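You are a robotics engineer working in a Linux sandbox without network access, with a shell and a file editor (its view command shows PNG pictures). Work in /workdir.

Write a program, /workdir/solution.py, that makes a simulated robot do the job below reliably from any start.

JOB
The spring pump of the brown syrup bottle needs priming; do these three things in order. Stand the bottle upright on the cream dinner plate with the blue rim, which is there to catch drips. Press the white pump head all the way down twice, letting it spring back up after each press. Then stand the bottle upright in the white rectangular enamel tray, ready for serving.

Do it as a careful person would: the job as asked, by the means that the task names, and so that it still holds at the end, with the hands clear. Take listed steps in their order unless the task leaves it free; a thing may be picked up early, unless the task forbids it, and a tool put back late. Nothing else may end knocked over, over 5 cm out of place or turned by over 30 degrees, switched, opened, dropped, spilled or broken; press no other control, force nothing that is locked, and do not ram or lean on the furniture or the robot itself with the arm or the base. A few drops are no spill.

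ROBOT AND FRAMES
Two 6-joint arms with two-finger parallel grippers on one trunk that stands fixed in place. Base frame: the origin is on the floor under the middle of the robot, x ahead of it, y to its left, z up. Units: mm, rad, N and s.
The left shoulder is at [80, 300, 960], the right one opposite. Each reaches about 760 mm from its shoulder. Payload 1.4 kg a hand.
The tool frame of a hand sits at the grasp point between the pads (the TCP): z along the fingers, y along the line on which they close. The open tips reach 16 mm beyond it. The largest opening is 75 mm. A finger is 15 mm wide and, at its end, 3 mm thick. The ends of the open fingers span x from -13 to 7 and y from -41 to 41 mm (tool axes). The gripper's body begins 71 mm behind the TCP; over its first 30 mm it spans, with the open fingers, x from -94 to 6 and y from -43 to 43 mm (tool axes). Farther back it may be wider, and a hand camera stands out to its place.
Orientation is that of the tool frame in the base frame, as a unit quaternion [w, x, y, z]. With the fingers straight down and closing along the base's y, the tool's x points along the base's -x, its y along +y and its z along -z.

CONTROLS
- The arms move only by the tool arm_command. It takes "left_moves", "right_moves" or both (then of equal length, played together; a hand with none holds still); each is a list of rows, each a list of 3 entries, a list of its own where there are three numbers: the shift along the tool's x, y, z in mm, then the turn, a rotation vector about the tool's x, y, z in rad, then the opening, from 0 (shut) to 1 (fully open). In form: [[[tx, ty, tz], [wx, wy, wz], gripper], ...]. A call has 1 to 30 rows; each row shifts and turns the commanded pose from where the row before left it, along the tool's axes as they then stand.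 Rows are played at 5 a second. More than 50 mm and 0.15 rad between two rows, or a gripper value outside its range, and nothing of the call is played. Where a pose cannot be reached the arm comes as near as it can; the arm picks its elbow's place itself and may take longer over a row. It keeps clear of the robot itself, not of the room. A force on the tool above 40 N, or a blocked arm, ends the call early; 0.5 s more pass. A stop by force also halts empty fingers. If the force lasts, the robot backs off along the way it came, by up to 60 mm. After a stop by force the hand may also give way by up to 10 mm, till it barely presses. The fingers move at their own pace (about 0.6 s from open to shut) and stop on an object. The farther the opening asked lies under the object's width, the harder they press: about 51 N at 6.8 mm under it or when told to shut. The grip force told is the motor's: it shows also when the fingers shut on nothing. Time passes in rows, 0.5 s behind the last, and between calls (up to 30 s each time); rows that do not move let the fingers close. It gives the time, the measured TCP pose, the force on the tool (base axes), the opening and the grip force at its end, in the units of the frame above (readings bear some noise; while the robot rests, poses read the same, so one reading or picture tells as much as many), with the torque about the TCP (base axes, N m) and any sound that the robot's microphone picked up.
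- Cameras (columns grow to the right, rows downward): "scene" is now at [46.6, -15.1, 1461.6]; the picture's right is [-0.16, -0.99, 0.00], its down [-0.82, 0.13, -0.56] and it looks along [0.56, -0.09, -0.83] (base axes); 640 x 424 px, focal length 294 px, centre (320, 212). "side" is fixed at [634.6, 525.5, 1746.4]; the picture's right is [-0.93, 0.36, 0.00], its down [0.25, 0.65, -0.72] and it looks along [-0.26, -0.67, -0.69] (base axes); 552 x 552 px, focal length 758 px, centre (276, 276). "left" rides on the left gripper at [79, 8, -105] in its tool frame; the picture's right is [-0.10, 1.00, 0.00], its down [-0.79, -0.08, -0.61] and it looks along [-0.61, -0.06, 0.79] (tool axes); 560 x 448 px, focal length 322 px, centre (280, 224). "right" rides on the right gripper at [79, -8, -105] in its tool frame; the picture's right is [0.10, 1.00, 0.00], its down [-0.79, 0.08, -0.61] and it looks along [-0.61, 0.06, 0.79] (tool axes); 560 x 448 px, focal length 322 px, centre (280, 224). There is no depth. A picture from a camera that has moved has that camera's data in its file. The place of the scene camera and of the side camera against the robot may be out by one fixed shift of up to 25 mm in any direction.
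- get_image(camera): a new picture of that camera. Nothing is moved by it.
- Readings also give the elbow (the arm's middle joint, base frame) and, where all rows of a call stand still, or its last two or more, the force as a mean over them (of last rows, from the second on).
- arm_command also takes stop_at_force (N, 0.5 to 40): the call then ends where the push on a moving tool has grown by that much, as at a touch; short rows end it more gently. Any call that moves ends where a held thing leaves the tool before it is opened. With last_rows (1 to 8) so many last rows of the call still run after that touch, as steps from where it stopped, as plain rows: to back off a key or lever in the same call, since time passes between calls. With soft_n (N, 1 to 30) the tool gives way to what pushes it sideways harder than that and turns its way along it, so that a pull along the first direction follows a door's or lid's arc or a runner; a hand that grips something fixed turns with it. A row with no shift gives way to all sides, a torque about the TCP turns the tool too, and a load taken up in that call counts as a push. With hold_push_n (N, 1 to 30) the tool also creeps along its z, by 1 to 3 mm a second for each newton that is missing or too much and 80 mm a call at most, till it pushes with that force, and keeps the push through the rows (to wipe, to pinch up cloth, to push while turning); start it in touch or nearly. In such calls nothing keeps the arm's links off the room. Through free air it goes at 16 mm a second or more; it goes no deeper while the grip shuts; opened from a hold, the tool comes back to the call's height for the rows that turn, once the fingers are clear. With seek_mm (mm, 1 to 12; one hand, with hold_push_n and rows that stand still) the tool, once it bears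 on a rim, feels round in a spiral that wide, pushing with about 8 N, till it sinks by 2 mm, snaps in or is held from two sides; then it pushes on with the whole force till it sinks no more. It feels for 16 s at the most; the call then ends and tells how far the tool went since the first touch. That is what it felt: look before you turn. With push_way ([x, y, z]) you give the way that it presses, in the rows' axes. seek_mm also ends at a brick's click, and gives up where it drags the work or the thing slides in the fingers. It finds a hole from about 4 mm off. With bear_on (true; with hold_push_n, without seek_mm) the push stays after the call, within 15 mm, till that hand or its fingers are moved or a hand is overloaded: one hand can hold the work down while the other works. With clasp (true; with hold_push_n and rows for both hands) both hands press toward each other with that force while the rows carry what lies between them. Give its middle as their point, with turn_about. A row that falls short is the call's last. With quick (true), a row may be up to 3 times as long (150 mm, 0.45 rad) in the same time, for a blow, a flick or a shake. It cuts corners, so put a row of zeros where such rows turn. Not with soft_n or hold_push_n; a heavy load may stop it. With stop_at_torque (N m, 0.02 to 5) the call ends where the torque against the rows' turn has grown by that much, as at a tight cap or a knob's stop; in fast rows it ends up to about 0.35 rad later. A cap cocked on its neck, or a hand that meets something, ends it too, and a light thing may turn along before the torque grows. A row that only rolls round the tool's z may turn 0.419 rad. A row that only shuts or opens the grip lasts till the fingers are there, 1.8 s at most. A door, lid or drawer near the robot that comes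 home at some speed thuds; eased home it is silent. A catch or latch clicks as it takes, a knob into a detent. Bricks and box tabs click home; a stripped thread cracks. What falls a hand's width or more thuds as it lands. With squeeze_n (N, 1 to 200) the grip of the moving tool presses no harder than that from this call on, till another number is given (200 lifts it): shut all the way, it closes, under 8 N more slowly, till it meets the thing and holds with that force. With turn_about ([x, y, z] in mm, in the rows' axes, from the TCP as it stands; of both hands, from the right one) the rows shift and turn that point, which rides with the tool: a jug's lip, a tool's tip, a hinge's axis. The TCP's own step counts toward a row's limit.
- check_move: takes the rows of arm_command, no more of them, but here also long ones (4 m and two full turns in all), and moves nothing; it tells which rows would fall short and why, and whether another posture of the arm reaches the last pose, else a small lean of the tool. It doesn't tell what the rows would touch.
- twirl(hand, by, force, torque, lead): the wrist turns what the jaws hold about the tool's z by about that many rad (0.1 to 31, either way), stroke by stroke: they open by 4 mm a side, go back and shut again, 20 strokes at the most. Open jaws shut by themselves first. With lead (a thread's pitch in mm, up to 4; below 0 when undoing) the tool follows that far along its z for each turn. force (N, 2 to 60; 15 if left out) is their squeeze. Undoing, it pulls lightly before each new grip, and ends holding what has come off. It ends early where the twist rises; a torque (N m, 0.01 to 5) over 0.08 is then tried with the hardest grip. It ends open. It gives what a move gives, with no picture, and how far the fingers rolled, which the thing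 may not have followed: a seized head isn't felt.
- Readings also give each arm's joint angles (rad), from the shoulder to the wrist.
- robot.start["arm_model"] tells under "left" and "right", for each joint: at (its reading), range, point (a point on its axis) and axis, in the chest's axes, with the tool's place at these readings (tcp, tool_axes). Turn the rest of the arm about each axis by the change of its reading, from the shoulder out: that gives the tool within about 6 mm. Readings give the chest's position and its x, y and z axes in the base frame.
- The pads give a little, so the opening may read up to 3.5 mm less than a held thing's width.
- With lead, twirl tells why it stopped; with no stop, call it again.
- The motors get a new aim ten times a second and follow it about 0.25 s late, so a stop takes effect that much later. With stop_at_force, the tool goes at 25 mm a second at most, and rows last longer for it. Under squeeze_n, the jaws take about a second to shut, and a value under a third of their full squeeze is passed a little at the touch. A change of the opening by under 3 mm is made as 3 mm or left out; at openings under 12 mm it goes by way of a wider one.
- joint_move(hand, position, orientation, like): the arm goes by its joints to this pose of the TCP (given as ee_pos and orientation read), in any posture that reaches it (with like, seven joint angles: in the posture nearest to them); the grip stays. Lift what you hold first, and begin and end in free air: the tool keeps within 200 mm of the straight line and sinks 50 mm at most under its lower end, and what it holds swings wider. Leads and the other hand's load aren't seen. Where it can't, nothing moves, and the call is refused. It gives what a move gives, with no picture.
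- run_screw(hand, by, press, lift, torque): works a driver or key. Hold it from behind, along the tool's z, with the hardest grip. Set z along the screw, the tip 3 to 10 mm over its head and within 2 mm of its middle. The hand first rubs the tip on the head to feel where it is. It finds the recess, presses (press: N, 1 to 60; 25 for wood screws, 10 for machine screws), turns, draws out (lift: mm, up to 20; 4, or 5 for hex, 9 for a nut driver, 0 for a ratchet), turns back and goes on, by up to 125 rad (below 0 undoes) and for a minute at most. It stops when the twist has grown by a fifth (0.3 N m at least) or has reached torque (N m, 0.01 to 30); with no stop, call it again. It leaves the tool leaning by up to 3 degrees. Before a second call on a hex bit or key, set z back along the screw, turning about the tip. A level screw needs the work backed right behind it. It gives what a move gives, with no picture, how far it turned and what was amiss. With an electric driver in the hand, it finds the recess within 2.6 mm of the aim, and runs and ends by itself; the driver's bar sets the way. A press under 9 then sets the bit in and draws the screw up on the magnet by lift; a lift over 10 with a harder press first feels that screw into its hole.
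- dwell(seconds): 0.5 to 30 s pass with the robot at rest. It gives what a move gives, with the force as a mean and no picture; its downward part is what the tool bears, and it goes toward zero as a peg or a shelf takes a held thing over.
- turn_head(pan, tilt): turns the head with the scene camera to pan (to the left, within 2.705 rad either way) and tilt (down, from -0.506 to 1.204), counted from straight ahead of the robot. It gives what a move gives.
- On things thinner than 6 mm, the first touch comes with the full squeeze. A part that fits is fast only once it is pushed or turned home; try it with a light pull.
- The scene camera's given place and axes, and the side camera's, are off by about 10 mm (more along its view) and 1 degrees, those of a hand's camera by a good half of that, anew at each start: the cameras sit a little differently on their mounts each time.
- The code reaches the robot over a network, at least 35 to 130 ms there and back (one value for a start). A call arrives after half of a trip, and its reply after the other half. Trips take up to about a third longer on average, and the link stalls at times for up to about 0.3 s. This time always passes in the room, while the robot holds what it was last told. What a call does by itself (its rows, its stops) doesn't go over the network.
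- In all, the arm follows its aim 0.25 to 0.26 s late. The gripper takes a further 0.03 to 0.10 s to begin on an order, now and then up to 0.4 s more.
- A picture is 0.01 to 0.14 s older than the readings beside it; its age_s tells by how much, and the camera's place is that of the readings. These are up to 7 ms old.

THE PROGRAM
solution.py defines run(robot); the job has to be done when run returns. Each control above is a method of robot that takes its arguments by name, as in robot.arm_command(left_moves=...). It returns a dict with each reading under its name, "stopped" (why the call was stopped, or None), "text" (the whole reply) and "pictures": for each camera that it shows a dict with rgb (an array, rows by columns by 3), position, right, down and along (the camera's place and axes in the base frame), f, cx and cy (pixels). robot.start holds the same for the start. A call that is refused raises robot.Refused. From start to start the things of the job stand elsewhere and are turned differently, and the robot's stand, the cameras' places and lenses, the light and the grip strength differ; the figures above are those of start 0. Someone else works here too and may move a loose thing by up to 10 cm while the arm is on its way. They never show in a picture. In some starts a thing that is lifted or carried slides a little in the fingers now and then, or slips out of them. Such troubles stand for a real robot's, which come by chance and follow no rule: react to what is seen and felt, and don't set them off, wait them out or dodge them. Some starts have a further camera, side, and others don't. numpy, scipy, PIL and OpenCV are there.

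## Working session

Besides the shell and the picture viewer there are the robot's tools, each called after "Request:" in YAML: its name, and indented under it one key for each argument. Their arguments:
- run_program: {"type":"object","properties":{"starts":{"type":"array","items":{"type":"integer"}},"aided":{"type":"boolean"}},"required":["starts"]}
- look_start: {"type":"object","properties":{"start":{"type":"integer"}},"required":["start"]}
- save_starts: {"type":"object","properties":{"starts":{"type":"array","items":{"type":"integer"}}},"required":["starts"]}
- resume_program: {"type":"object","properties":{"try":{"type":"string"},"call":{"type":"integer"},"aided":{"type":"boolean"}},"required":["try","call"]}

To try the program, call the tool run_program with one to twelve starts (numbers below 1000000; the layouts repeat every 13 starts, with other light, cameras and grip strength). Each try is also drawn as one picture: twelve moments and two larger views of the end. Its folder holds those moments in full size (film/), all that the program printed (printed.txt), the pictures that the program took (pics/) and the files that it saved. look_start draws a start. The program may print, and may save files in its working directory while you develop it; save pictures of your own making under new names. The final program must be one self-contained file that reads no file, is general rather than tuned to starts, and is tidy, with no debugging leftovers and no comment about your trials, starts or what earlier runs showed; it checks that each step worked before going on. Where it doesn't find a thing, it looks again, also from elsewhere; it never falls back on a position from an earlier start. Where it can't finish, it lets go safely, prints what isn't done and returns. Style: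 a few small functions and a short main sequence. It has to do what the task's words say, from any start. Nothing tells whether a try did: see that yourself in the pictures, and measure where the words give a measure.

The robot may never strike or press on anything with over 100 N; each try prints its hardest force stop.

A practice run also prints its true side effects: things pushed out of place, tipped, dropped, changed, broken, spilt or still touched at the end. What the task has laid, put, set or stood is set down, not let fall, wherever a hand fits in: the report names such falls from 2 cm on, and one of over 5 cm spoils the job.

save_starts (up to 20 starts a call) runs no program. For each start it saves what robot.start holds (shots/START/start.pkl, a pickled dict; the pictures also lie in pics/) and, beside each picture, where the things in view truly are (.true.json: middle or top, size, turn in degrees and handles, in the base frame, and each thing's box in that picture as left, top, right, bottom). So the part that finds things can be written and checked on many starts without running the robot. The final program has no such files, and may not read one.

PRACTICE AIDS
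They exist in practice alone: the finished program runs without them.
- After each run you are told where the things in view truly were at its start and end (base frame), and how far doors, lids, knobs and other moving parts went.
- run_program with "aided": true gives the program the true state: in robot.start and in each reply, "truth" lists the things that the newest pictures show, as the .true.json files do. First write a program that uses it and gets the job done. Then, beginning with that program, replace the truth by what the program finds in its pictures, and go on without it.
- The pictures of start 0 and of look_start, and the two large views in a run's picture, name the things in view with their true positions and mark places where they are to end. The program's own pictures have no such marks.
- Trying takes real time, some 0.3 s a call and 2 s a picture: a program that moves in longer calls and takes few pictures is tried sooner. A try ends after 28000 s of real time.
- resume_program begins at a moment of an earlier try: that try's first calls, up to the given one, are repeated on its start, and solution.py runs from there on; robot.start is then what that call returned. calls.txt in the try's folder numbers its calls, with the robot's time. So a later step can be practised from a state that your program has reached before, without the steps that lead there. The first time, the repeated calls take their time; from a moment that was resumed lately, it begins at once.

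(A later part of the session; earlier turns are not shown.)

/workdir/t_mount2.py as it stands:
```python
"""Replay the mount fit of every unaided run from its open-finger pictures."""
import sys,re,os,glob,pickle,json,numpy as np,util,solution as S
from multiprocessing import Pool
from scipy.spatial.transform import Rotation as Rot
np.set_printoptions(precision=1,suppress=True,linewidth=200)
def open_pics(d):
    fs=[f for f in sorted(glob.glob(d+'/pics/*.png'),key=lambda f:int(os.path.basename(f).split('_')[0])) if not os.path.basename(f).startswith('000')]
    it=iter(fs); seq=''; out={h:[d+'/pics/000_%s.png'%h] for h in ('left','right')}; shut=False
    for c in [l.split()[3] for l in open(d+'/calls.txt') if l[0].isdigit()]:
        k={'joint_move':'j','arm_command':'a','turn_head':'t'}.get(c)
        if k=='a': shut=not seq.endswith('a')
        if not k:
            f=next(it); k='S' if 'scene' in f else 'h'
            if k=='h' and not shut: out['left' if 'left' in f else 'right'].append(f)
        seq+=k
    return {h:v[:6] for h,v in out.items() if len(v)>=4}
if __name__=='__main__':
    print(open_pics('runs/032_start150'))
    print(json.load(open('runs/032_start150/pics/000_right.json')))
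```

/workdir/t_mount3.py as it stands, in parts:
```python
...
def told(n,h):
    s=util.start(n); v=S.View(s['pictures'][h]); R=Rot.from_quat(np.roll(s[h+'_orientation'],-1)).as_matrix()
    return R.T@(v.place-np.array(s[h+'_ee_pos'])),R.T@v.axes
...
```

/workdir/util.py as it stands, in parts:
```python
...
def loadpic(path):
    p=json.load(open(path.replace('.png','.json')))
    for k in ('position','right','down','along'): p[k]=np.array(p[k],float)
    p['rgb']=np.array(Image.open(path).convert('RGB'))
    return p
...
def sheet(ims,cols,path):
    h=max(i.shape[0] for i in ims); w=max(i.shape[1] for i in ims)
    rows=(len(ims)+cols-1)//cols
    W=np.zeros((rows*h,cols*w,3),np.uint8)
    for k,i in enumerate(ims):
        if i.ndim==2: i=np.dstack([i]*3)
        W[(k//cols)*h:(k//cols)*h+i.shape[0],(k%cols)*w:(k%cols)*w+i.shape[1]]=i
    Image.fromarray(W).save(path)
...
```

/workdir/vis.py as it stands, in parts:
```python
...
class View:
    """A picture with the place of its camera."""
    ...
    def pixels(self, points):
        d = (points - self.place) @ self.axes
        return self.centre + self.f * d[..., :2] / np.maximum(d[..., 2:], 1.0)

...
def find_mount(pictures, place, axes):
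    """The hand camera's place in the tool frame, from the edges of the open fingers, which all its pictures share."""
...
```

```bash
cd /workdir && cat solution.py | sed -n 560,1110p
```

```text
def strain(q):
    """How near joints are to their limits: 0 when easy, 1 at a limit."""
    swing, shoulder, elbow, pitch, yaw, roll = np.moveaxis(q, -1, 0)
    return np.max([abs(swing) / 0.6 - 1.7, -shoulder / 0.5 - 1.4, np.cos(elbow) / 0.65 - 0.5, elbow / 0.4 - 6,
                   abs(pitch - 0.24) / 0.4 - 2.75, abs(yaw) / 0.9 - 0.67, abs(roll) / 0.6 - 2.3], 0).clip(0)


class Arm:
    """One arm: where it is to be, the load it bears, and what its camera has taught about its errors."""

    def __init__(self, robot, hand):
        self.robot, self.hand, self.reply = robot, hand, robot.start
        self.p, self.az, self.pitch, self.load = self.read("ee_pos"), 0.0, 0.0, 0.0
        self.offset, self.offsets = np.zeros(3), [np.zeros(2)]  # from the scene camera's places to this arm's
        self.lean = np.zeros(3)  # of the hand against its readings
        self.width, self.skew, self.hang = 0.0, np.zeros(3), 0.0  # how the bottle sits in the fingers
        self.approach, self.failures = None, []  # azimuths: the present one, and those that met a setback
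        self.gap = 0.0  # how far the hand is still short of its goal at the bottle
        self.open_pictures = [robot.start["pictures"][hand]]
        axes, view = Rot.from_quat(np.roll(self.read("orientation"), -1)).as_matrix(), View(self.open_pictures[0])
        self.told_mount = self.mount = axes.T @ (view.place - self.p), axes.T @ view.axes

    def read(self, name):
        return np.array(self.reply[f"{self.hand}_{name}"], float)

    def sag(self, p, axes):
        """The turn from the hand's axes as read to its true ones."""
        swing = rotation("Z", bearing(p + axes @ WRIST - arm_base(self.hand)))
        return swing @ leaning(self.lean) @ swing.swapaxes(-1, -2)

    def joints(self, p, az, pitch):
        axes = rotation("Z", az) @ leaning(self.skew) @ tool_axes(0, pitch)
        return joints_of(self.hand, p, self.sag(p, axes).swapaxes(-1, -2) @ axes)

    def reaches(self, p, az, pitch):
        return strain(self.joints(p, az, pitch)) < 1

    def move(self, p, az=None, pitch=None):
        """Go as near to a pose as the joints allow, with each told so much more as the load bends it back."""
        az, pitch = self.az if az is None else az, self.pitch if pitch is None else pitch
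        q = self.joints(p, az, pitch)
        position, axes = pose_of(self.hand, np.clip(q + GIVE * levers(self.hand, q) * self.load, *JOINT_RANGE))
        self.reply = self.robot.joint_move(hand=self.hand, position=position.tolist(),
                                           orientation=np.roll(Rot.from_matrix(axes).as_quat(), 1).tolist(),
                                           like=self.read("joint angles").tolist())
        self.p, self.az, self.pitch = np.array(p), az, pitch
        if self.reply["stopped"]:
            self.p, self.load = self.read("ee_pos"), max(self.load, 0.0) if self.read("grip_width") > 6 else 0.0
            raise Setback(self.reply["stopped"])

    def go(self, p, pitch=None, step=50):
        """Move in a straight line."""
        count = int(np.linalg.norm(p - self.p) / step) + 2
        line = np.linspace([*self.p, self.pitch], [*p, self.pitch if pitch is None else pitch], count)[1:]
        if not self.reaches(line[:, :3], self.az, line[:, 3]).all():
            raise Setback(f"the way is out of the {self.hand} arm's reach")
        for pose in line:
            self.move(pose[:3], pitch=pose[3])

    def bear(self, p, az=None, gain=1.0, step=14):
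        """One step toward p against an unknown load, which is learned from how far the last step fell short."""
        height = self.read("ee_pos")[2]
        give = GIVE @ levers(self.hand, self.joints(self.p, self.az, self.pitch)) ** 2
        self.load += gain * (self.p[2] - height) / give
        self.move(at_height(p[:2], height + np.clip(p[2] - height, -step, step)), az)

    def relax(self, toward=None):
        """Let go of the load gradually and stay at the height reached."""
        end = self.p if toward is None else toward
        for x, y, self.load in np.linspace([*self.p[:2], self.load], [*end[:2], 0], int(abs(self.load) / 5) + 2)[1:]:
            self.move(np.array([x, y, self.read("ee_pos")[2]]))

    def grip(self, opening):
        self.reply = self.robot.arm_command(**{f"{self.hand}_moves": [[[0, 0, 0], [0, 0, 0], opening]] * 3})
        return self.read("grip_width")

    def park(self):
        self.skew, self.hang, place = np.zeros(3), 0.0, np.array([330.0, 300.0 * SIDE[self.hand], 1310.0])
        if np.any(self.p != place):
            self.move(place, 0.0, 0.17)

    def hulls(self):
        """Corners round the hand and round the forearm, as the scene camera has them."""
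        ball, wrist = unit(grid(*[[-1.0, -0.3, 0.3, 1]] * 3)), self.p + tool_axes(self.az, self.pitch) @ WRIST
        return [np.vstack([end + radius * ball, wrist + 72 * ball]) - self.offset
                for end, radius in ((self.p, 25), (self.read("elbow"), 55))]

    def learn_mount(self, picture=None):
        """Find the camera's place on the hand anew with one more picture of the open fingers."""
        if self.read("grip_width") > 74 and len(self.open_pictures) < 6:
            self.open_pictures.append(picture or self.robot.get_image(camera=self.hand)["pictures"][self.hand])
            if picture:
                self.mount = find_mount(self.open_pictures, *self.told_mount)

    def look(self):
        """A picture of the hand's camera, placed by the readings, and the TCP at that moment."""
        picture = self.robot.get_image(camera=self.hand)["pictures"][self.hand]
        self.learn_mount(picture)
        view = View(picture)
        axes = view.axes @ self.told_mount[1].T
        p = view.place - axes @ self.told_mount[0]
        axes = self.sag(p, axes) @ axes
        view.place, view.axes = p + axes @ self.mount[0], axes @ self.mount[1]
        for side in (1, -1):
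            view.hide(p + ((FINGER + [0, self.read("grip_width") / 2, 0]) * [1, side, 1]) @ axes.T)
        return view, p

    def straighten(self, lean):
        """Take note that an upright thing seemed to lean so in the last picture."""
        self.lean = self.lean - rotation("Z", -self.joints(self.p, self.az, self.pitch)[0]) @ [*lean, 0]

    def note_setback(self):
        """If this hand was at work: avoid the way it came, and find its camera's place anew with fresh pictures."""
        if self.approach is not None:
            self.failures.append(self.approach)
            self.open_pictures = self.open_pictures[::2]


# Planning: which hand comes from where. Azimuths are counted in TURNS steps round the upright.

TURNS = 72
AZIMUTHS = np.arange(TURNS) * 2 * np.pi / TURNS
CARRY_PITCHES, PRESS_PITCHES = np.radians([0, 7, 14, 21]), np.radians([10, 15, 20, 25, 30, 37, 45, 53])
LOOK_PITCH, STANDOFFS = 0.35, (190, 160, 130, 100)
OFF_MIDDLE = 15.0  # the bottle stands so far off the plate's middle, for the long spout's sake
UNSECURED = 2.5 * ramp(abs(wrap(AZIMUTHS)), 1.05, 0.6)  # the cost of a hold with no finger under the spout

Carry = namedtuple("Carry", "arm pitch pick_az put_az spot")
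Press = namedtuple("Press", "arm pitch az")
Turn = namedtuple("Turn", "arm az start end")


def turn_index(az):
    return int(round(az * TURNS / (2 * np.pi))) % TURNS


def pose_cost(arm, counter, places, pitch, lifts):
    """For each place of the TCP and each azimuth, how awkward it is to come there and move up and down by lifts."""
    p, ahead, side = places[:, None] + arm.offset, heading(AZIMUTHS), SIDE[arm.hand]
    poses = [(p + lift * UP, pitch) for lift in lifts]
    poses += [(p - 65 * ahead, pitch), (p - STANDOFFS[-1] * ahead, max(pitch, LOOK_PITCH))]
    worst = np.max([strain(arm.joints(place, AZIMUTHS, tilt)) for place, tilt in poses], 0)
    outward = np.maximum(side * (places[:, None] - 340 * ahead)[..., 1] + 125 - counter.wall(side), 0)
    aslant = wrap(AZIMUTHS - bearing(p - arm_base(arm.hand)))
    hiding = ramp(abs(wrap(AZIMUTHS - bearing(p))), 0.75, 0.35)
    failed = sum(abs(wrap(AZIMUTHS - az)) < 0.2 for az in arm.failures)
    cost = worst ** 3 / (1.1 - np.minimum(worst, 1)) + (outward / 25) ** 2 + 0.5 * aslant ** 2 + 0.7 * hiding + failed
    return np.where((worst < 1) & (np.cos(AZIMUTHS) > 0), cost, np.inf)


def spout_cost(free):
    """For each turn of the spout against the hand, the risk of touching it if it is free up to that turn."""
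    over = np.maximum(abs(wrap(AZIMUTHS)) - free, 0)
    return np.where(over < 0.42, (over / 0.14) ** 2, np.inf)


def by_spout(cost):
    """A cost for each turn of the spout against the hand, as a table by hand azimuth and spout azimuth."""
    return cost[(np.arange(TURNS) - np.arange(TURNS)[:, None]) % TURNS]


def no_way(arms, text):
    """The setback for want of a plan. Things may be nearer than they seem, so the next plan hopes for that."""
    for arm in arms:
        arm.offset = (arm.offset + [-60, 0, 0]) / 2
    return Setback(text)


def plan_presses(arms, counter, feet):
    """The ways to press a pump, and their costs by way, by place of the bottle and by azimuth of the spout."""
    ways, costs = [], []
    for arm in arms:
        for pitch in PRESS_PITCHES:
            tcp = feet + (HEAD_TOP - tool_axes(0, pitch)[2] @ FINGERTIP) * UP
            lever = abs(levers(arm.hand, arm.joints(tcp[:, None] + arm.offset, AZIMUTHS, pitch))[..., 3:]).max(-1)
            cost = pose_cost(arm, counter, tcp, pitch, (-35, 12)) + (lever / 175) ** 6 + 3 * (pitch - 0.7) ** 2
            ways += [Press(arm, pitch, wrap(az)) for az in AZIMUTHS]
            costs.append((cost[:, :, None] + by_spout(spout_cost(2.2))).swapaxes(0, 1))
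    return ways, np.concatenate(costs)


def plan_press(arms, counter):
    ways, costs = plan_presses(arms, counter, counter.foot[None])
    costs = costs[:, 0, turn_index(counter.spout)]
    way = ways[costs.argmin()]
    if not np.isfinite(costs.min()):
        raise no_way(arms, "no hand reaches the pump head")
    return way


def plate_goals(arms, counter):
    """Places off the plate's middle, each for the spout's azimuths that bring the nozzle over the plate."""
    sides = AZIMUTHS[::4]
    feet = counter.plate.middle - OFF_MIDDLE * heading(sides)
    far = np.min([np.linalg.norm(feet - arm_base(arm.hand), axis=1) for arm in arms], 0)
    costs = np.minimum(plan_presses(arms, counter, feet)[1].min(0), far[:, None] / 20)
    return feet, np.where(abs(wrap(AZIMUTHS - sides[:, None])) < 0.2, costs, np.inf)


def tray_goals(tray):
    """Places along the tray's middle line, for any azimuth of the spout."""
    along = np.array([-40.0, -20, 0, 20, 40])[:, None]
    return tray.middle + along * heading(tray.yaw), (along / 50) ** 2 + np.zeros(TURNS)


def plan_carry(arms, counter, spout, goals, goal_costs):
    """The cost and the first of the best series of up to three carries to a goal (goal_costs: by spout azimuth)."""
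    relays, room = counter.free_spots()
    spots, index = np.vstack([goals, relays, counter.foot]), np.arange(TURNS)
    way = np.linalg.norm(relays - counter.foot, axis=1) + np.linalg.norm(relays - goals.mean(0), axis=1)
    bother = (np.maximum(90 - room, 0) / 35) ** 2 + (way - np.linalg.norm(goals.mean(0) - counter.foot)) / 150
    holds = [(arm, pitch, pose_cost(arm, counter, spots + GRIP * UP, pitch, (0, LIFT)) + 3 * (pitch - 0.25) ** 2,
              spout_cost(1.66 - 0.9 * pitch) + UNSECURED) for arm in arms for pitch in CARRY_PITCHES]
    to_go = np.vstack([goal_costs, np.full((len(relays) + 1, TURNS), np.inf)])
    spout = turn_index(spout)
    for _ in range(3):
        then, plans = to_go.copy(), []
        for arm, pitch, cost, risk in holds:
            puts = (cost[:, :, None] + then[:, (index[:, None] + index) % TURNS]).reshape(-1, TURNS)
            picks = cost[:, :, None] + by_spout(risk + puts.min(0)) + 1.5
            relay = slice(len(goals), -1)
            to_go[relay] = np.minimum(to_go[relay], picks[relay].min(1) + bother[:, None])
            pick = picks[-1, :, spout].argmin()
            spot, put = divmod(puts[:, (spout - pick) % TURNS].argmin(), TURNS)
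            plans.append((picks[-1, pick, spout], Carry(arm, pitch, *wrap(AZIMUTHS[[pick, put]]), spots[spot])))
    return min(plans, key=lambda plan: plan[0])


def plan_turn(arms, counter, angle):
    """The cost and the way of swinging a spout that faces the robot round by angle, with the shut fingertips."""
    az = wrap(counter.spout + np.pi)
    tips = 81 * heading(counter.spout + np.array([-0.48 * np.sign(angle), angle])) + (SPOUT_HEIGHT - 6) * UP
    path = tips - tool_axes(az, LOOK_PITCH) @ FINGERTIP
    costs = [pose_cost(arm, counter, counter.foot + path, LOOK_PITCH, (0,))[:, turn_index(az)].max() for arm in arms]
    return min(costs) + 7, Turn(arms[np.argmin(costs)], az, *(path - GRIP * UP))


def plan_move(arms, counter, goals):
    """The next carry toward the goals; or a turn of the bottle, if its spout bars every good hold."""
    plans = [plan_carry(arms, counter, counter.spout, *goals)]
    for angle in (-1.0, 1.0):
        cost, turn = plan_turn(arms, counter, angle)
        if cost < plans[0][0]:
            plans.append((cost + plan_carry(arms, counter, counter.spout + angle, *goals)[0], turn))
    cost, move = min(plans, key=lambda plan: plan[0])
    if not np.isfinite(cost):
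        raise no_way(arms, "no hand can take the bottle there")
    return move


# The job

CLEARANCE = 8.0  # of the fingertips over the pump head before a stroke


def find_bottle(arm, last, slack, sunk=None, wide=False):
    """The bottle near where it last was and the way from the TCP to its collar in upright axes, or None."""
    view, tcp = arm.look()
    fit = fit_bottle(view, [last.collar], slack, last.lean, sunk)
    reach, rolls = (110, (0, -0.09, 0.09)) if wide else (40, (0,))
    offsets = grid(np.arange(-reach, reach + 1, 6.0), np.arange(-reach, reach + 1, 3.5), np.arange(-45, 46, 3.0))
    for roll in rolls:
        if fit.support < 0.55 or wide and not roll:
            lean = roll * heading(arm.az)[:2]
            down = -GRIP * leaning(lean)[:, 2]
            foot, _ = search_bottle(view, last.collar + down + offsets @ rotation("Z", arm.az).T, 90, lean)
            collars = [view.place + k * (foot - down - view.place) for k in (0.8, 0.87, 0.93, 1, 1.08, 1.16)]
            other = fit_bottle(view, collars, slack, last.lean + lean, sunk)
            fit = other if other.support > fit.support + 0.03 else fit
    return (fit, leaning(fit.lean).T @ (fit.collar - tcp)) if fit.support > 0.45 else None


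def sight(*args, **options):
    """Like find_bottle, with a second picture if need be."""
    found = find_bottle(*args, **options) or find_bottle(*args, **options)
    if not found:
        raise Setback("the hand's camera does not make out the bottle")
    return found


def face_bottle(arm, counter, az, pitch):
    """Bring the open hand down in front of the bottle and find it there; gives the way to its collar."""
    collar, pitch = counter.foot + GRIP * UP + arm.offset, max(pitch, LOOK_PITCH)
    stands = [collar - back * heading(az) + 10 * UP for back in STANDOFFS]
    pairs = [(stand + rise * UP, stand) for rise in (90, 45, 0) for stand in stands]
    above, stand = next((pair for pair in pairs if arm.reaches(np.array(pair), az, pitch).all()), pairs[-1])
    arm.learn_mount()
    arm.approach, arm.gap = az, (collar - stand) @ heading(az)
    arm.move(above, az, pitch)
    arm.learn_mount()
    arm.go(stand)
    fit, way = sight(arm, Fit(collar, np.zeros(2), 0, 0), 0.08, wide=True)
    arm.straighten(fit.lean)
    offset = arm.read("ee_pos") + way - GRIP * UP - counter.foot
    if np.linalg.norm(offset[:2]) > 75:
        raise Setback("the bottle has been moved")
    arm.offset = offset
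    return way


def close_in(arm, way, goal, pitch, stations):
    """Steer the TCP by its camera to the place goal from the collar, stopping short by stations on the way."""
    stations = [short for short in stations if short < np.linalg.norm((way + goal)[:2]) - 15]
    for short, gain in [(short, 1.0) for short in (*stations, 0)] + [(0, 0.7)] * 5:
        last, arm.gap = Fit(arm.read("ee_pos") + way, np.zeros(2), 0, 0), short
        arm.go(arm.p + gain * (way + goal) - short * heading(arm.az), pitch if short < 100 else arm.pitch, 40)
        fit, way = sight(arm, last, 0.03)
        if np.linalg.norm(fit.collar - last.collar) > max(16, 0.55 * short):
            raise Setback("the bottle has been moved")
        if short > 60:
            arm.straighten(fit.lean)
        if short == 0 and abs(way + goal).max() < 4:
            break
    if np.linalg.norm(way + goal) > 7:
        raise Setback("the hand does not settle at the bottle")
    return fit, way


def confirm(arm, counter, way):
    """Make sure that the bottle stands where it was surveyed: seen there, or met with an offset met before."""
    arm.offset = arm.read("ee_pos") + way - GRIP * UP - counter.foot
    news = np.linalg.norm(arm.offset[:2] - arm.offsets, axis=1).min()
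    arm.offsets.append(arm.offset[:2])
    if news > 30 and (np.linalg.norm(arm.offset[:2]) > 62 or glass_near(counter.look(), counter.foot, 15) is None):
        raise Setback("the bottle may have been moved")


def sight_held(arm):
    """How the bottle hangs in the fingers, and the way from the TCP to its collar once it is upright."""
    view, tcp = arm.look()
    slides = grid([-5, 0, 5], [-5, 0, 5], -GRIP - np.arange(-4, 42, 3.0))
    finds = [(*search_bottle(view, tcp + slides @ leaning(lean).T, 90, lean), lean)
             for lean in grid(*[np.radians(np.arange(-28, 29, 7))] * 2)]
    fits = [fit_bottle(view, [foot + GRIP * leaning(lean)[:, 2]], 0.15, lean)
            for foot, _, lean in sorted(finds, key=lambda found: -found[1])[:8]]
    off_axis = [np.linalg.norm(np.cross(fit.collar - tcp, leaning(fit.lean)[:, 2])) for fit in fits]
    fit = fits[np.argmax([fit.support - 0.005 * off for fit, off in zip(fits, off_axis)])]
    return fit, leaning(fit.lean).T @ (fit.collar - tcp)


def slid(arm):
    """Whether the fingers have changed their opening since they took hold."""
    if arm.read("grip_width") < 6:
        arm.load = 0.0
        raise Setback("the bottle slipped out of the hand")
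    return abs(arm.read("grip_width") - arm.width) > 1.2


def lift(arm, height):
    """Take up the bottle's weight and raise it."""
    for _ in range(25):
        arm.bear(at_height(arm.p[:2], height + arm.hang))
        if slid(arm) or arm.read("ee_pos")[2] > height + arm.hang - 4:
            return
        if arm.load > 12:
            break
    raise Setback("the bottle does not come up")


def rehang(arm, height):
    """Raise a bottle that has slid in the fingers, and turn the hand till it hangs upright."""
    while slid(arm):
        arm.width = arm.read("grip_width")
        arm.move(arm.p)
    fit, way = sight_held(arm)
    arm.hang = -way[2]
    lift(arm, height)
    turn = rotation("Z", -arm.az) @ [*fit.lean, 0] / 6
    for _ in range(6):
        arm.skew = arm.skew - turn
        if not arm.reaches(arm.p, arm.az, arm.pitch):
            arm.skew = arm.skew + turn
            break
        arm.bear(at_height(arm.p[:2], height + arm.hang), gain=0.5)


def travel(arm, goal, az):
    """Carry the bottle level, as far as the arm reaches; True if that is near the goal."""
    start, first = arm.p, arm.az
    count = int(max(np.linalg.norm((goal - start)[:2]) / 30, abs(az - first) / 0.12)) + 1
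    for share in np.arange(1, count + 2).clip(0, count) / count:
        if slid(arm):
            rehang(arm, goal[2])
        p, turned = at_height((start + (goal - start) * share)[:2], goal[2] + arm.hang), first + (az - first) * share
        if arm.reaches(p, turned, arm.pitch):
            arm.bear(p, turned, 0.5)
    return np.linalg.norm((goal - arm.p)[:2]) < 15


def set_down(arm):
    """Lower the bottle until the hand no longer bears it."""
    for _ in range(30):
        if arm.load < 0.8:
            return arm.relax()
        arm.bear(arm.p - 50 * UP)
    raise Setback("the bottle does not come to stand")


def carry_bottle(counter, carry):
    """Take the bottle by its collar, bring it over its new place under the scene camera's eye, and set it down."""
    arm = carry.arm
    way = face_bottle(arm, counter, carry.pick_az, carry.pitch)
    confirm(arm, counter, close_in(arm, way, np.zeros(3), carry.pitch, (115, 65, 25))[1])
    home = at_height(arm.p[:2], arm.read("ee_pos")[2] + COUNTER + LIFT - counter.foot[2])
    spot, way = carry.spot, (carry.spot - counter.foot - 6 * heading(carry.put_az)) * [1, 1, 0]
    if not (arm.reaches(home, arm.az, arm.pitch) and arm.reaches(home + way, carry.put_az, arm.pitch)):
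        raise Setback("the planned carry is out of reach")
    arm.width, counter.set_down = arm.grip(0), False
    if abs(arm.width - 2 * COLLAR + 1) > 3:
        raise Setback("the fingers missed the collar")
    lift(arm, home[2])
    for _ in range(3):
        if not travel(arm, at_height((arm.p + way)[:2], home[2]), carry.put_az):
            travel(arm, home, carry.pick_az)
            raise Setback("the bottle's place is out of reach")
        spot, way = counter.follow(arm, spot)
        if np.linalg.norm(way) < 7:
            break
    set_down(arm)
    slid(arm)
    counter.set_down, counter.spout = True, counter.spout + carry.put_az - carry.pick_az


def turn_bottle(counter, turn):
    """Put the shut fingertips beside the spout and push it round."""
    arm = turn.arm
    way = face_bottle(arm, counter, turn.az, LOOK_PITCH)
    arm.grip(0)
    close_in(arm, way, turn.start, LOOK_PITCH, (50,))
    start, counter.spout = arm.p, None
    arm.go(start + turn.end - turn.start, step=20)
    arm.go(start - 30 * heading(turn.az))


def move_bottle(arms, counter, goals):
    move = plan_move(arms, counter, goals)
    (turn_bottle if isinstance(move, Turn) else carry_bottle)(counter, move)


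def stroke(arm, counter, fit, goal):
    """Press ever harder, with the fingertips kept mid-head, until the camera sees them sink no more; let up."""
    above, aim, depths, astray = arm.p, arm.p[:2], [-CLEARANCE] * 3, 0
    try:
        while depths[-1] < STROKE - 5 or np.ptp(depths[-3:]) > 1.5:
            if astray > 1:
                raise Setback("the fingertips are off the pump head")
            if arm.load < -34:
                raise Setback("the pump head does not go down")
            arm.load -= 2.0
            arm.move(at_height(aim, arm.read("ee_pos")[2]))
            found = find_bottle(arm, fit, 0.03, np.clip(depths[-1] + 2, 0, STROKE))
            if found:
                miss = found[1] + goal
                aim = aim + np.clip(0.4 * miss[:2], -3, 3)
                astray = 0 if np.linalg.norm(miss[:2]) < HEAD and miss[2] < CLEARANCE + STROKE + 9 else astray + 1
                if not astray:
                    fit, depths = found[0], depths + [miss[2] - CLEARANCE]
    finally:
        sunk = depths[-1] - depths[:5][-1]
        counter.strokes += int(sunk > STROKE - 2 or depths[-1] >= STROKE - 5 and np.ptp(depths[-2:]) <= 1.5)
    arm.relax(above)
    arm.go(above)


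def press_pump(counter, press):
    """Put the shut fingertips over the pump head and make the strokes that are still due."""
    arm, pitch, az = press
    way = face_bottle(arm, counter, az, pitch)
    arm.grip(0)
    goal = (HEAD_TOP - GRIP + CLEARANCE) * UP + 2 * heading(az) - tool_axes(az, pitch) @ FINGERTIP
    fit, way = close_in(arm, way, goal, pitch, (110, 55))
    confirm(arm, counter, way)
    while counter.strokes < 2:
        stroke(arm, counter, fit, goal)
        if sight(arm, fit, 0.03, 0.0)[0].sunk > 5:
            raise Setback("the pump head has not sprung back")
        if counter.strokes < 2:
            fit, way = close_in(arm, -goal, goal, pitch, ())


def withdraw(arm):
    """Set down what is held, let go, draw the hand back no farther than it came from, raise it and park it."""
    if arm.approach is not None and arm.p[2] < 1250:
        if arm.load > 0:
            set_down(arm)
        arm.relax()
        arm.grip(0.75)
        arm.grip(1)
        backs = [-40 * heading(arm.az) + 4 * UP for back in (40, 80, 120) if arm.gap + back < STANDOFFS[0] - 1]
        for shift in backs + [45 * UP] * 2:
            pitches = arm.pitch + np.array([0, 0.08, 0.16])
            strains = strain(arm.joints(arm.p + shift, arm.az, pitches)).clip(0.99)
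            if strains.min() < 1.1:
                arm.gap -= shift @ heading(arm.az)
                arm.move(arm.p + shift, pitch=pitches[strains.argmin()])
    arm.approach = None
    arm.park()


def stand_on_plate(arms, counter):
    """True if the bottle stands on the plate with its nozzle over it; otherwise one move toward that."""
    plate, nozzle = counter.plate, counter.foot + NOZZLE * heading(counter.spout)
    if counter.set_down and plate.distance(counter.foot) < -84 and plate.distance(nozzle) < -12:
        return True
    move_bottle(arms, counter, plate_goals(arms, counter))


def prime(arms, counter):
    """True if the pump has had its two strokes; otherwise they are made, over the plate."""
    if counter.strokes >= 2:
        return True
    if stand_on_plate(arms, counter):
        press_pump(counter, plan_press(arms, counter))


def stand_in_tray(arms, counter):
    """True if the bottle stands in the tray, clear of its walls; otherwise one move toward that."""
    if counter.set_down and counter.tray.distance(counter.foot) < -BODY - 14:
        return True
    move_bottle(arms, counter, tray_goals(counter.tray))


def persist(step, arms, counter, tries=12):
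    """Clear the hands, look and work at a step, until a look shows that it is done."""
    for left in range(tries, -1, -1):
        try:
            for arm in arms:
                withdraw(arm)
            if left:
                counter.survey()
                if step(arms, counter):
                    return True
        except (Setback, counter.robot.Refused) as setback:
            print(f"Setback: {setback}.")
            for arm in arms:
                arm.note_setback()
    return False


def run(robot):
    arms, counter = [Arm(robot, hand) for hand in SIDE], Counter(robot)
    steps = {"stand the bottle on the plate": stand_on_plate, "press the pump twice": prime,
             "stand the bottle in the tray": stand_in_tray}
    for done, step in enumerate(steps.values()):
        if not persist(step, arms, counter):
            print("Not done:", "; ".join(list(steps)[done:]))
            return
    print("The bottle is primed and stands in the tray.")
```

```bash
cd /workdir && ls runs/036_start189 runs/036_start189/pics | head -150 | tr '\n' ' '; echo; sed -n 40,135p runs/036_start189/calls.txt | cut -c1-200
```

```text
runs/036_start189: calls.txt film film.png pics printed.txt solution.py  runs/036_start189/pics: 000_left.json 000_left.png 000_right.json 000_right.png 000_scene.json 000_scene.png 000_side.json 000_side.png 004_scene.json 004_scene.png 005_right.json 005_right.png 007_right.json 007_right.png 011_right.json 011_right.png 015_right.json 015_right.png 019_right.json 019_right.png 020_right.json 020_right.png 032_scene.json 032_scene.png 033_right.json 033_right.png 035_right.json 035_right.png 039_right.json 039_right.png 042_right.json 042_right.png 046_right.json 046_right.png 049_right.json 049_right.png 051_right.json 051_right.png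 052_scene.json 052_scene.png 073_scene.json 073_scene.png 087_scene.json 087_scene.png 088_right.json 088_right.png 090_right.json 090_right.png 094_right.json 094_right.png 097_right.json 097_right.png 101_right.json 101_right.png 104_right.json 104_right.png 106_right.json 106_right.png 132_scene.json 132_scene.png 133_right.json 133_right.png 135_right.json 135_right.png 139_right.json 139_right.png 141_right.json 141_right.png 144_right.json 144_right.png 147_right.json 147_right.png 149_right.json 149_right.png 170_scene.json 170_scene.png 173_scene.json 173_scene.png 196_scene.json 196_scene.png 197_scene.json 197_scene.png 201_right.json 201_right.png 207_right.json 207_right.png 210_right.json 210_right.png 213_right.json 213_right.png 215_right.json 215_right.png 217_right.json 217_right.png 219_right.json 219_right.png 222_right.json 222_right.png 224_right.json 224_right.png 226_right.json 226_right.png 228_right.json 228_right.png 230_right.json 230_right.png 232_right.json 232_right.png 234_right.json 234_right.png 236_right.json 236_right.png 244_right.json 244_right.png 246_right.json 246_right.png 248_right.json 248_right.png 250_right.json 250_right.png 252_right.json 252_right.png 254_right.json 254_right.png 257_right.json 257_right.png 259_right.json 259_right.png 261_right.json 261_right.png 263_right.json 263_right.png 265_right.json 265_right.png 267_right.json 267_right.png 274_right.json 274_right.png 284_scene.json 284_scene.png 285_scene.json 
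40 40.3 s get_image
41 41.2 s joint_move
42 42.0 s joint_move
43 42.1 s get_image
44 43.0 s joint_move
45 43.0 s get_image
46 43.2 s get_image
47 44.9 s arm_command
48 45.6 s joint_move
49 46.4 s joint_move
50 47.2 s joint_move
51 48.0 s joint_move
52 48.8 s joint_move
53 49.6 s joint_move
54 50.4 s joint_move
55 51.2 s joint_move
56 52.0 s joint_move
57 52.8 s joint_move
58 53.6 s joint_move
59 54.4 s joint_move
60 55.2 s joint_move
61 56.0 s joint_move
62 56.8 s joint_move
63 57.6 s joint_move
64 58.4 s joint_move
65 58.4 s get_image
66 59.8 s joint_move
67 60.5 s joint_move
68 61.4 s joint_move
69 63.4 s arm_command
70 64.7 s arm_command
71 65.6 s joint_move
72 66.4 s joint_move
73 67.3 s joint_move
74 68.2 s joint_move
75 69.1 s joint_move
76 70.2 s joint_move
77 70.2 s get_image
78 73.4 s get_image
79 74.5 s joint_move
80 74.6 s get_image
81 75.5 s joint_move
82 76.4 s joint_move
83 76.4 s get_image
84 79.4 s joint_move
85 80.2 s joint_move
86 80.3 s get_image
87 81.2 s joint_move
88 82.1 s joint_move
89 82.1 s get_image
90 83.1 s joint_move
91 83.9 s joint_move
92 84.0 s get_image
93 85.6 s joint_move
94 85.6 s get_image
95 87.3 s arm_command
96 88.1 s joint_move
97 88.9 s joint_move
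98 89.7 s joint_move
99 90.5 s joint_move
100 91.2 s joint_move
101 92.0 s joint_move
102 92.8 s joint_move
103 93.6 s joint_move
104 94.4 s joint_move
105 95.2 s joint_move
106 95.9 s joint_move
107 96.9 s joint_move
108 98.5 s arm_command
109 99.8 s arm_command
110 100.7 s joint_move
111 101.6 s joint_move
112 102.4 s joint_move
113 103.3 s joint_move
114 104.3 s joint_move
115 105.4 s joint_move
116 105.5 s get_image
117 108.7 s get_image
118 110.3 s joint_move
119 110.4 s get_image
120 111.5 s joint_move
121 112.4 s joint_move
122 112.4 s get_image
123 115.4 s joint_move
124 115.5 s get_image
125 116.4 s joint_move
126 117.2 s joint_move
127 117.2 s get_image
128 118.1 s joint_move
129 118.2 s get_image
130 119.1 s joint_move
131 119.1 s get_image
132 120.8 s arm_command
133 121.6 s joint_move
134 122.4 s joint_move
135 123.2 s joint_move
```

```bash
cd /workdir && python3 - <<'E'
import cv2,numpy as np
d='runs/036_start189/pics/'
names=['019_right','020_right','051_right','106_right','149_right','052_scene','073_scene','087_scene','132_scene']
t=[]
for n in names:
    im=cv2.imread(d+n+'.png'); im=cv2.resize(im,(480,int(480*im.shape[0]/im.shape[1])))
    im=np.pad(im,((0,384-im.shape[0]),(0,0),(0,0)))
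    cv2.putText(im,n,(3,16),0,0.6,(0,255,255),2); t.append(im)
cv2.imwrite('m2.png',np.vstack([np.hstack(t[i:i+3]) for i in (0,3,6)]))
E
ls *.py | tr '\n' ' '; cat t_mount3.py
```

```text
arm.py dev.py job.py kin.py lst.py plan.py scene.py seq.py sm.py solution.py t_119.py t_119b.py t_141.py t_above.py t_cast.py t_cast2.py t_cast3.py t_cast4.py t_cast5.py t_conf.py t_depth.py t_dish.py t_drift.py t_err.py t_err2.py t_false.py t_feas.py t_first.py t_held.py t_hover.py t_margin.py t_margin2.py t_mount.py t_mount2.py t_mount3.py t_mount4.py t_mount5.py t_mount6.py t_moves.py t_ov.py t_plan.py t_rank.py t_rank2.py t_reg.py t_reg2.py t_reg3.py t_scene.py t_sp2.py t_spout.py t_stiff.py t_story.py t_strokes.py t_sunk.py t_survey.py t_survey2.py t_tab.py t_turn.py t_verify.py t_wall.py t_wall2.py util.py vis.py from t_mount2 import *
import cv2
def told(n,h):
    s=util.start(n); v=S.View(s['pictures'][h]); R=Rot.from_quat(np.roll(s[h+'_orientation'],-1)).as_matrix()
    return R.T@(v.place-np.array(s[h+'_ee_pos'])),R.T@v.axes
if __name__=='__main__':
    ims=[]
    for d in sorted(glob.glob('runs/032_start*')):
        n=int(d.split('start')[1])
        for h,fs in open_pics(d).items():
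            pl,ax=told(n,h); P=[util.loadpic(f) for f in fs]; out=''
            for k in (4,5,6):
                p2,a2=S.find_mount(P[:k],pl,ax); out+=f' | {p2-pl} {np.degrees(Rot.from_matrix(a2@ax.T).as_rotvec())}'
            print(n,h[0],pl,'f',P[0]['f'],out)
            if n in (150,148):
                v=S.View(P[0]); v.place,v.axes=p2,a2; im=np.clip(255*(np.mean([q['rgb'] for q in P],0)/255)**0.6,0,255).astype(np.uint8); im=cv2.resize(im,None,fx=2,fy=2,interpolation=cv2.INTER_CUBIC)
                for sg in (1,-1): cv2.polylines(im,[np.int32((2*v.pixels(np.array(S.FINGER_OUTLINE)*[1,sg,1])+.5)*16)],False,(0,255,0),1,cv2.LINE_AA,4)
                ims.append(im[280:800,100:1100])
    util.sheet(ims,2,'m1.png')
```

View /workdir/m2.png

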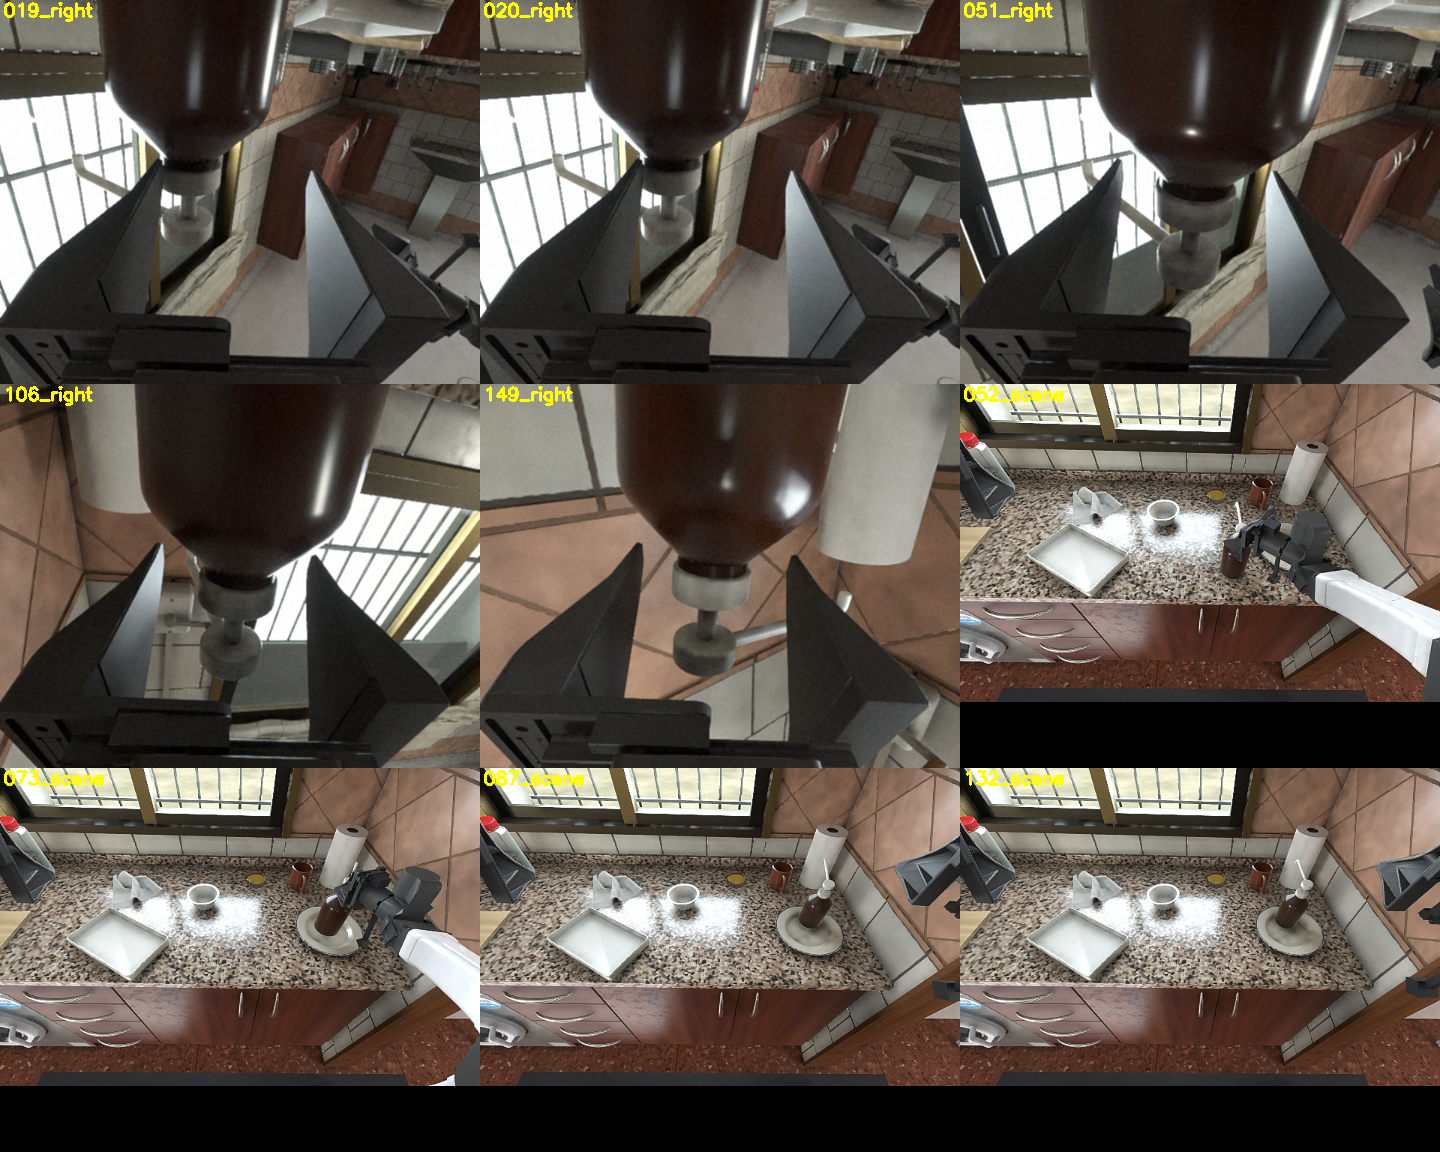

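Request:
save_starts:
  starts: [189]

```text
shots/189: start.pkl, pics/000_scene.true.json, pics/000_right.true.json, pics/000_left.true.json, pics/000_side.true.json
```

```bash
cd /workdir && cat t_mount2.py util.py | head -70; cat build.sh
```

```text
"""Replay the mount fit of every unaided run from its open-finger pictures."""
import sys,re,os,glob,pickle,json,numpy as np,util,solution as S
from multiprocessing import Pool
from scipy.spatial.transform import Rotation as Rot
np.set_printoptions(precision=1,suppress=True,linewidth=200)
def open_pics(d):
    fs=[f for f in sorted(glob.glob(d+'/pics/*.png'),key=lambda f:int(os.path.basename(f).split('_')[0])) if not os.path.basename(f).startswith('000')]
    it=iter(fs); seq=''; out={h:[d+'/pics/000_%s.png'%h] for h in ('left','right')}; shut=False
    for c in [l.split()[3] for l in open(d+'/calls.txt') if l[0].isdigit()]:
        k={'joint_move':'j','arm_command':'a','turn_head':'t'}.get(c)
        if k=='a': shut=not seq.endswith('a')
        if not k:
            f=next(it); k='S' if 'scene' in f else 'h'
            if k=='h' and not shut: out['left' if 'left' in f else 'right'].append(f)
        seq+=k
    return {h:v[:6] for h,v in out.items() if len(v)>=4}
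if __name__=='__main__':
    print(open_pics('runs/032_start150'))
    print(json.load(open('runs/032_start150/pics/000_right.json')))
import pickle,json,glob,numpy as np,cv2
from PIL import Image
def start(i): return pickle.load(open(f'/workdir/shots/{i}/start.pkl','rb'))
def truth(i):
    T={}
    for f in glob.glob(f'/workdir/shots/{i}/pics/*.true.json'):
        for t in json.load(open(f))['things']: T[t['name']]=t
    return T
def loadpic(path):
    p=json.load(open(path.replace('.png','.json')))
    for k in ('position','right','down','along'): p[k]=np.array(p[k],float)
    p['rgb']=np.array(Image.open(path).convert('RGB'))
    return p
def proj(p,P):
    d=np.asarray(P,float)-p['position']
    z=d@p['along']
    return np.stack([p['cx']+p['f']*(d@p['right'])/z,p['cy']+p['f']*(d@p['down'])/z],-1)
def ray(p,u,v):
    return p['along']+p['right']*(u-p['cx'])/p['f']+p['down']*(v-p['cy'])/p['f']
def sheet(ims,cols,path):
    h=max(i.shape[0] for i in ims); w=max(i.shape[1] for i in ims)
    rows=(len(ims)+cols-1)//cols
    W=np.zeros((rows*h,cols*w,3),np.uint8)
    for k,i in enumerate(ims):
        if i.ndim==2: i=np.dstack([i]*3)
        W[(k//cols)*h:(k//cols)*h+i.shape[0],(k%cols)*w:(k%cols)*w+i.shape[1]]=i
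    Image.fromarray(W).save(path)
def load(p):
    out=[]
    with open(p,'rb') as f:
        while True:
            try: out.append(pickle.load(f))
            except EOFError: return out
def shots(run):
    "(file, shot record, following log text) for each picture of a dev run"
    S=load(run+'/shots.pkl')
    files=sorted((f for f in glob.glob(run+'/pics/*.png') if not f.split('/')[-1].startswith('000')),key=lambda f:int(f.split('/')[-1].split('_')[0]))
    return list(zip(files,S))
def surveys(run):
    ns={int(l.split()[1]) for l in open(run+'/log.txt') if l.startswith('SURVEY')}
    return [(f,s) for f,s in shots(run) if s['n'] in ns]
#!/bin/bash
cd /workdir
if [ "$1" = final ]; then cat vis.py scene.py arm.py plan.py job.py | grep -v '# DEV' > solution.py; else cat vis.py dev.py scene.py arm.py plan.py job.py > solution.py; fi
python3 -m py_compile solution.py && wc -l solution.py
```

```bash
cd /workdir && cat > t_m189.py <<'E'
from t_mount3 import *
d='runs/036_start189'; n=189; ims=[]
for h,fs in open_pics(d).items():
    pl,ax=told(n,h); P=[util.loadpic(f) for f in fs]; out=''
    for k in (4,5,6):
        p2,a2=S.find_mount(P[:k],pl,ax); out+=f' | {p2-pl} {np.degrees(Rot.from_matrix(a2@ax.T).as_rotvec())}'
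    print(n,h[0],pl,out)
    if h=='right':
        for name in ('051_right','106_right'):
            q=util.loadpic(d+'/pics/'+name+'.png')
            v=S.View(q); v.place,v.axes=p2,a2; im=np.clip(255*(q['rgb']/255)**0.6,0,255).astype(np.uint8); im=cv2.resize(im,None,fx=2,fy=2,interpolation=cv2.INTER_CUBIC)
            for sg in (1,-1): cv2.polylines(im,[np.int32((2*v.pixels(np.array(S.FINGER_OUTLINE)*[1,sg,1])+.5)*16)],False,(0,255,0),1,cv2.LINE_AA,4)
            c=2*v.pixels(np.zeros((1,3)))[0]; cv2.drawMarker(im,tuple(np.int32(c)),(255,0,0),cv2.MARKER_CROSS,20,2)
            ims.append(im[280:800,200:900])
util.sheet(ims,2,'m1.png')
E
python3 t_m189.py; python3 t_story.py runs/036_start189
```

```text
189 l [  80.2    8.2 -105.5]  | [ 1.5 -1.3  4.5] [ 0.1 -0.1  0.1] | [ 1.7 -1.3  4.2] [ 0.1 -0.2  0.1] | [ 1.7 -1.3  4.1] [ 0.1 -0.2  0.2]
189 r [  77.7   -7.9 -104.4]  | [2.  1.2 1.9] [-0.5  0.1  0.2] | [2.1 1.5 2.4] [-0.3 -0.1  0.3] | [2.3 1.5 2.6] [-0.3 -0.2  0.2]
036_start189 abort(moved 81); carry>plate; carry+CUT>plate; carry>plate; PRESSx2(off 22, nozzle -26); carry+slide; abort(moved 0); carry+slide+slide>tray
```

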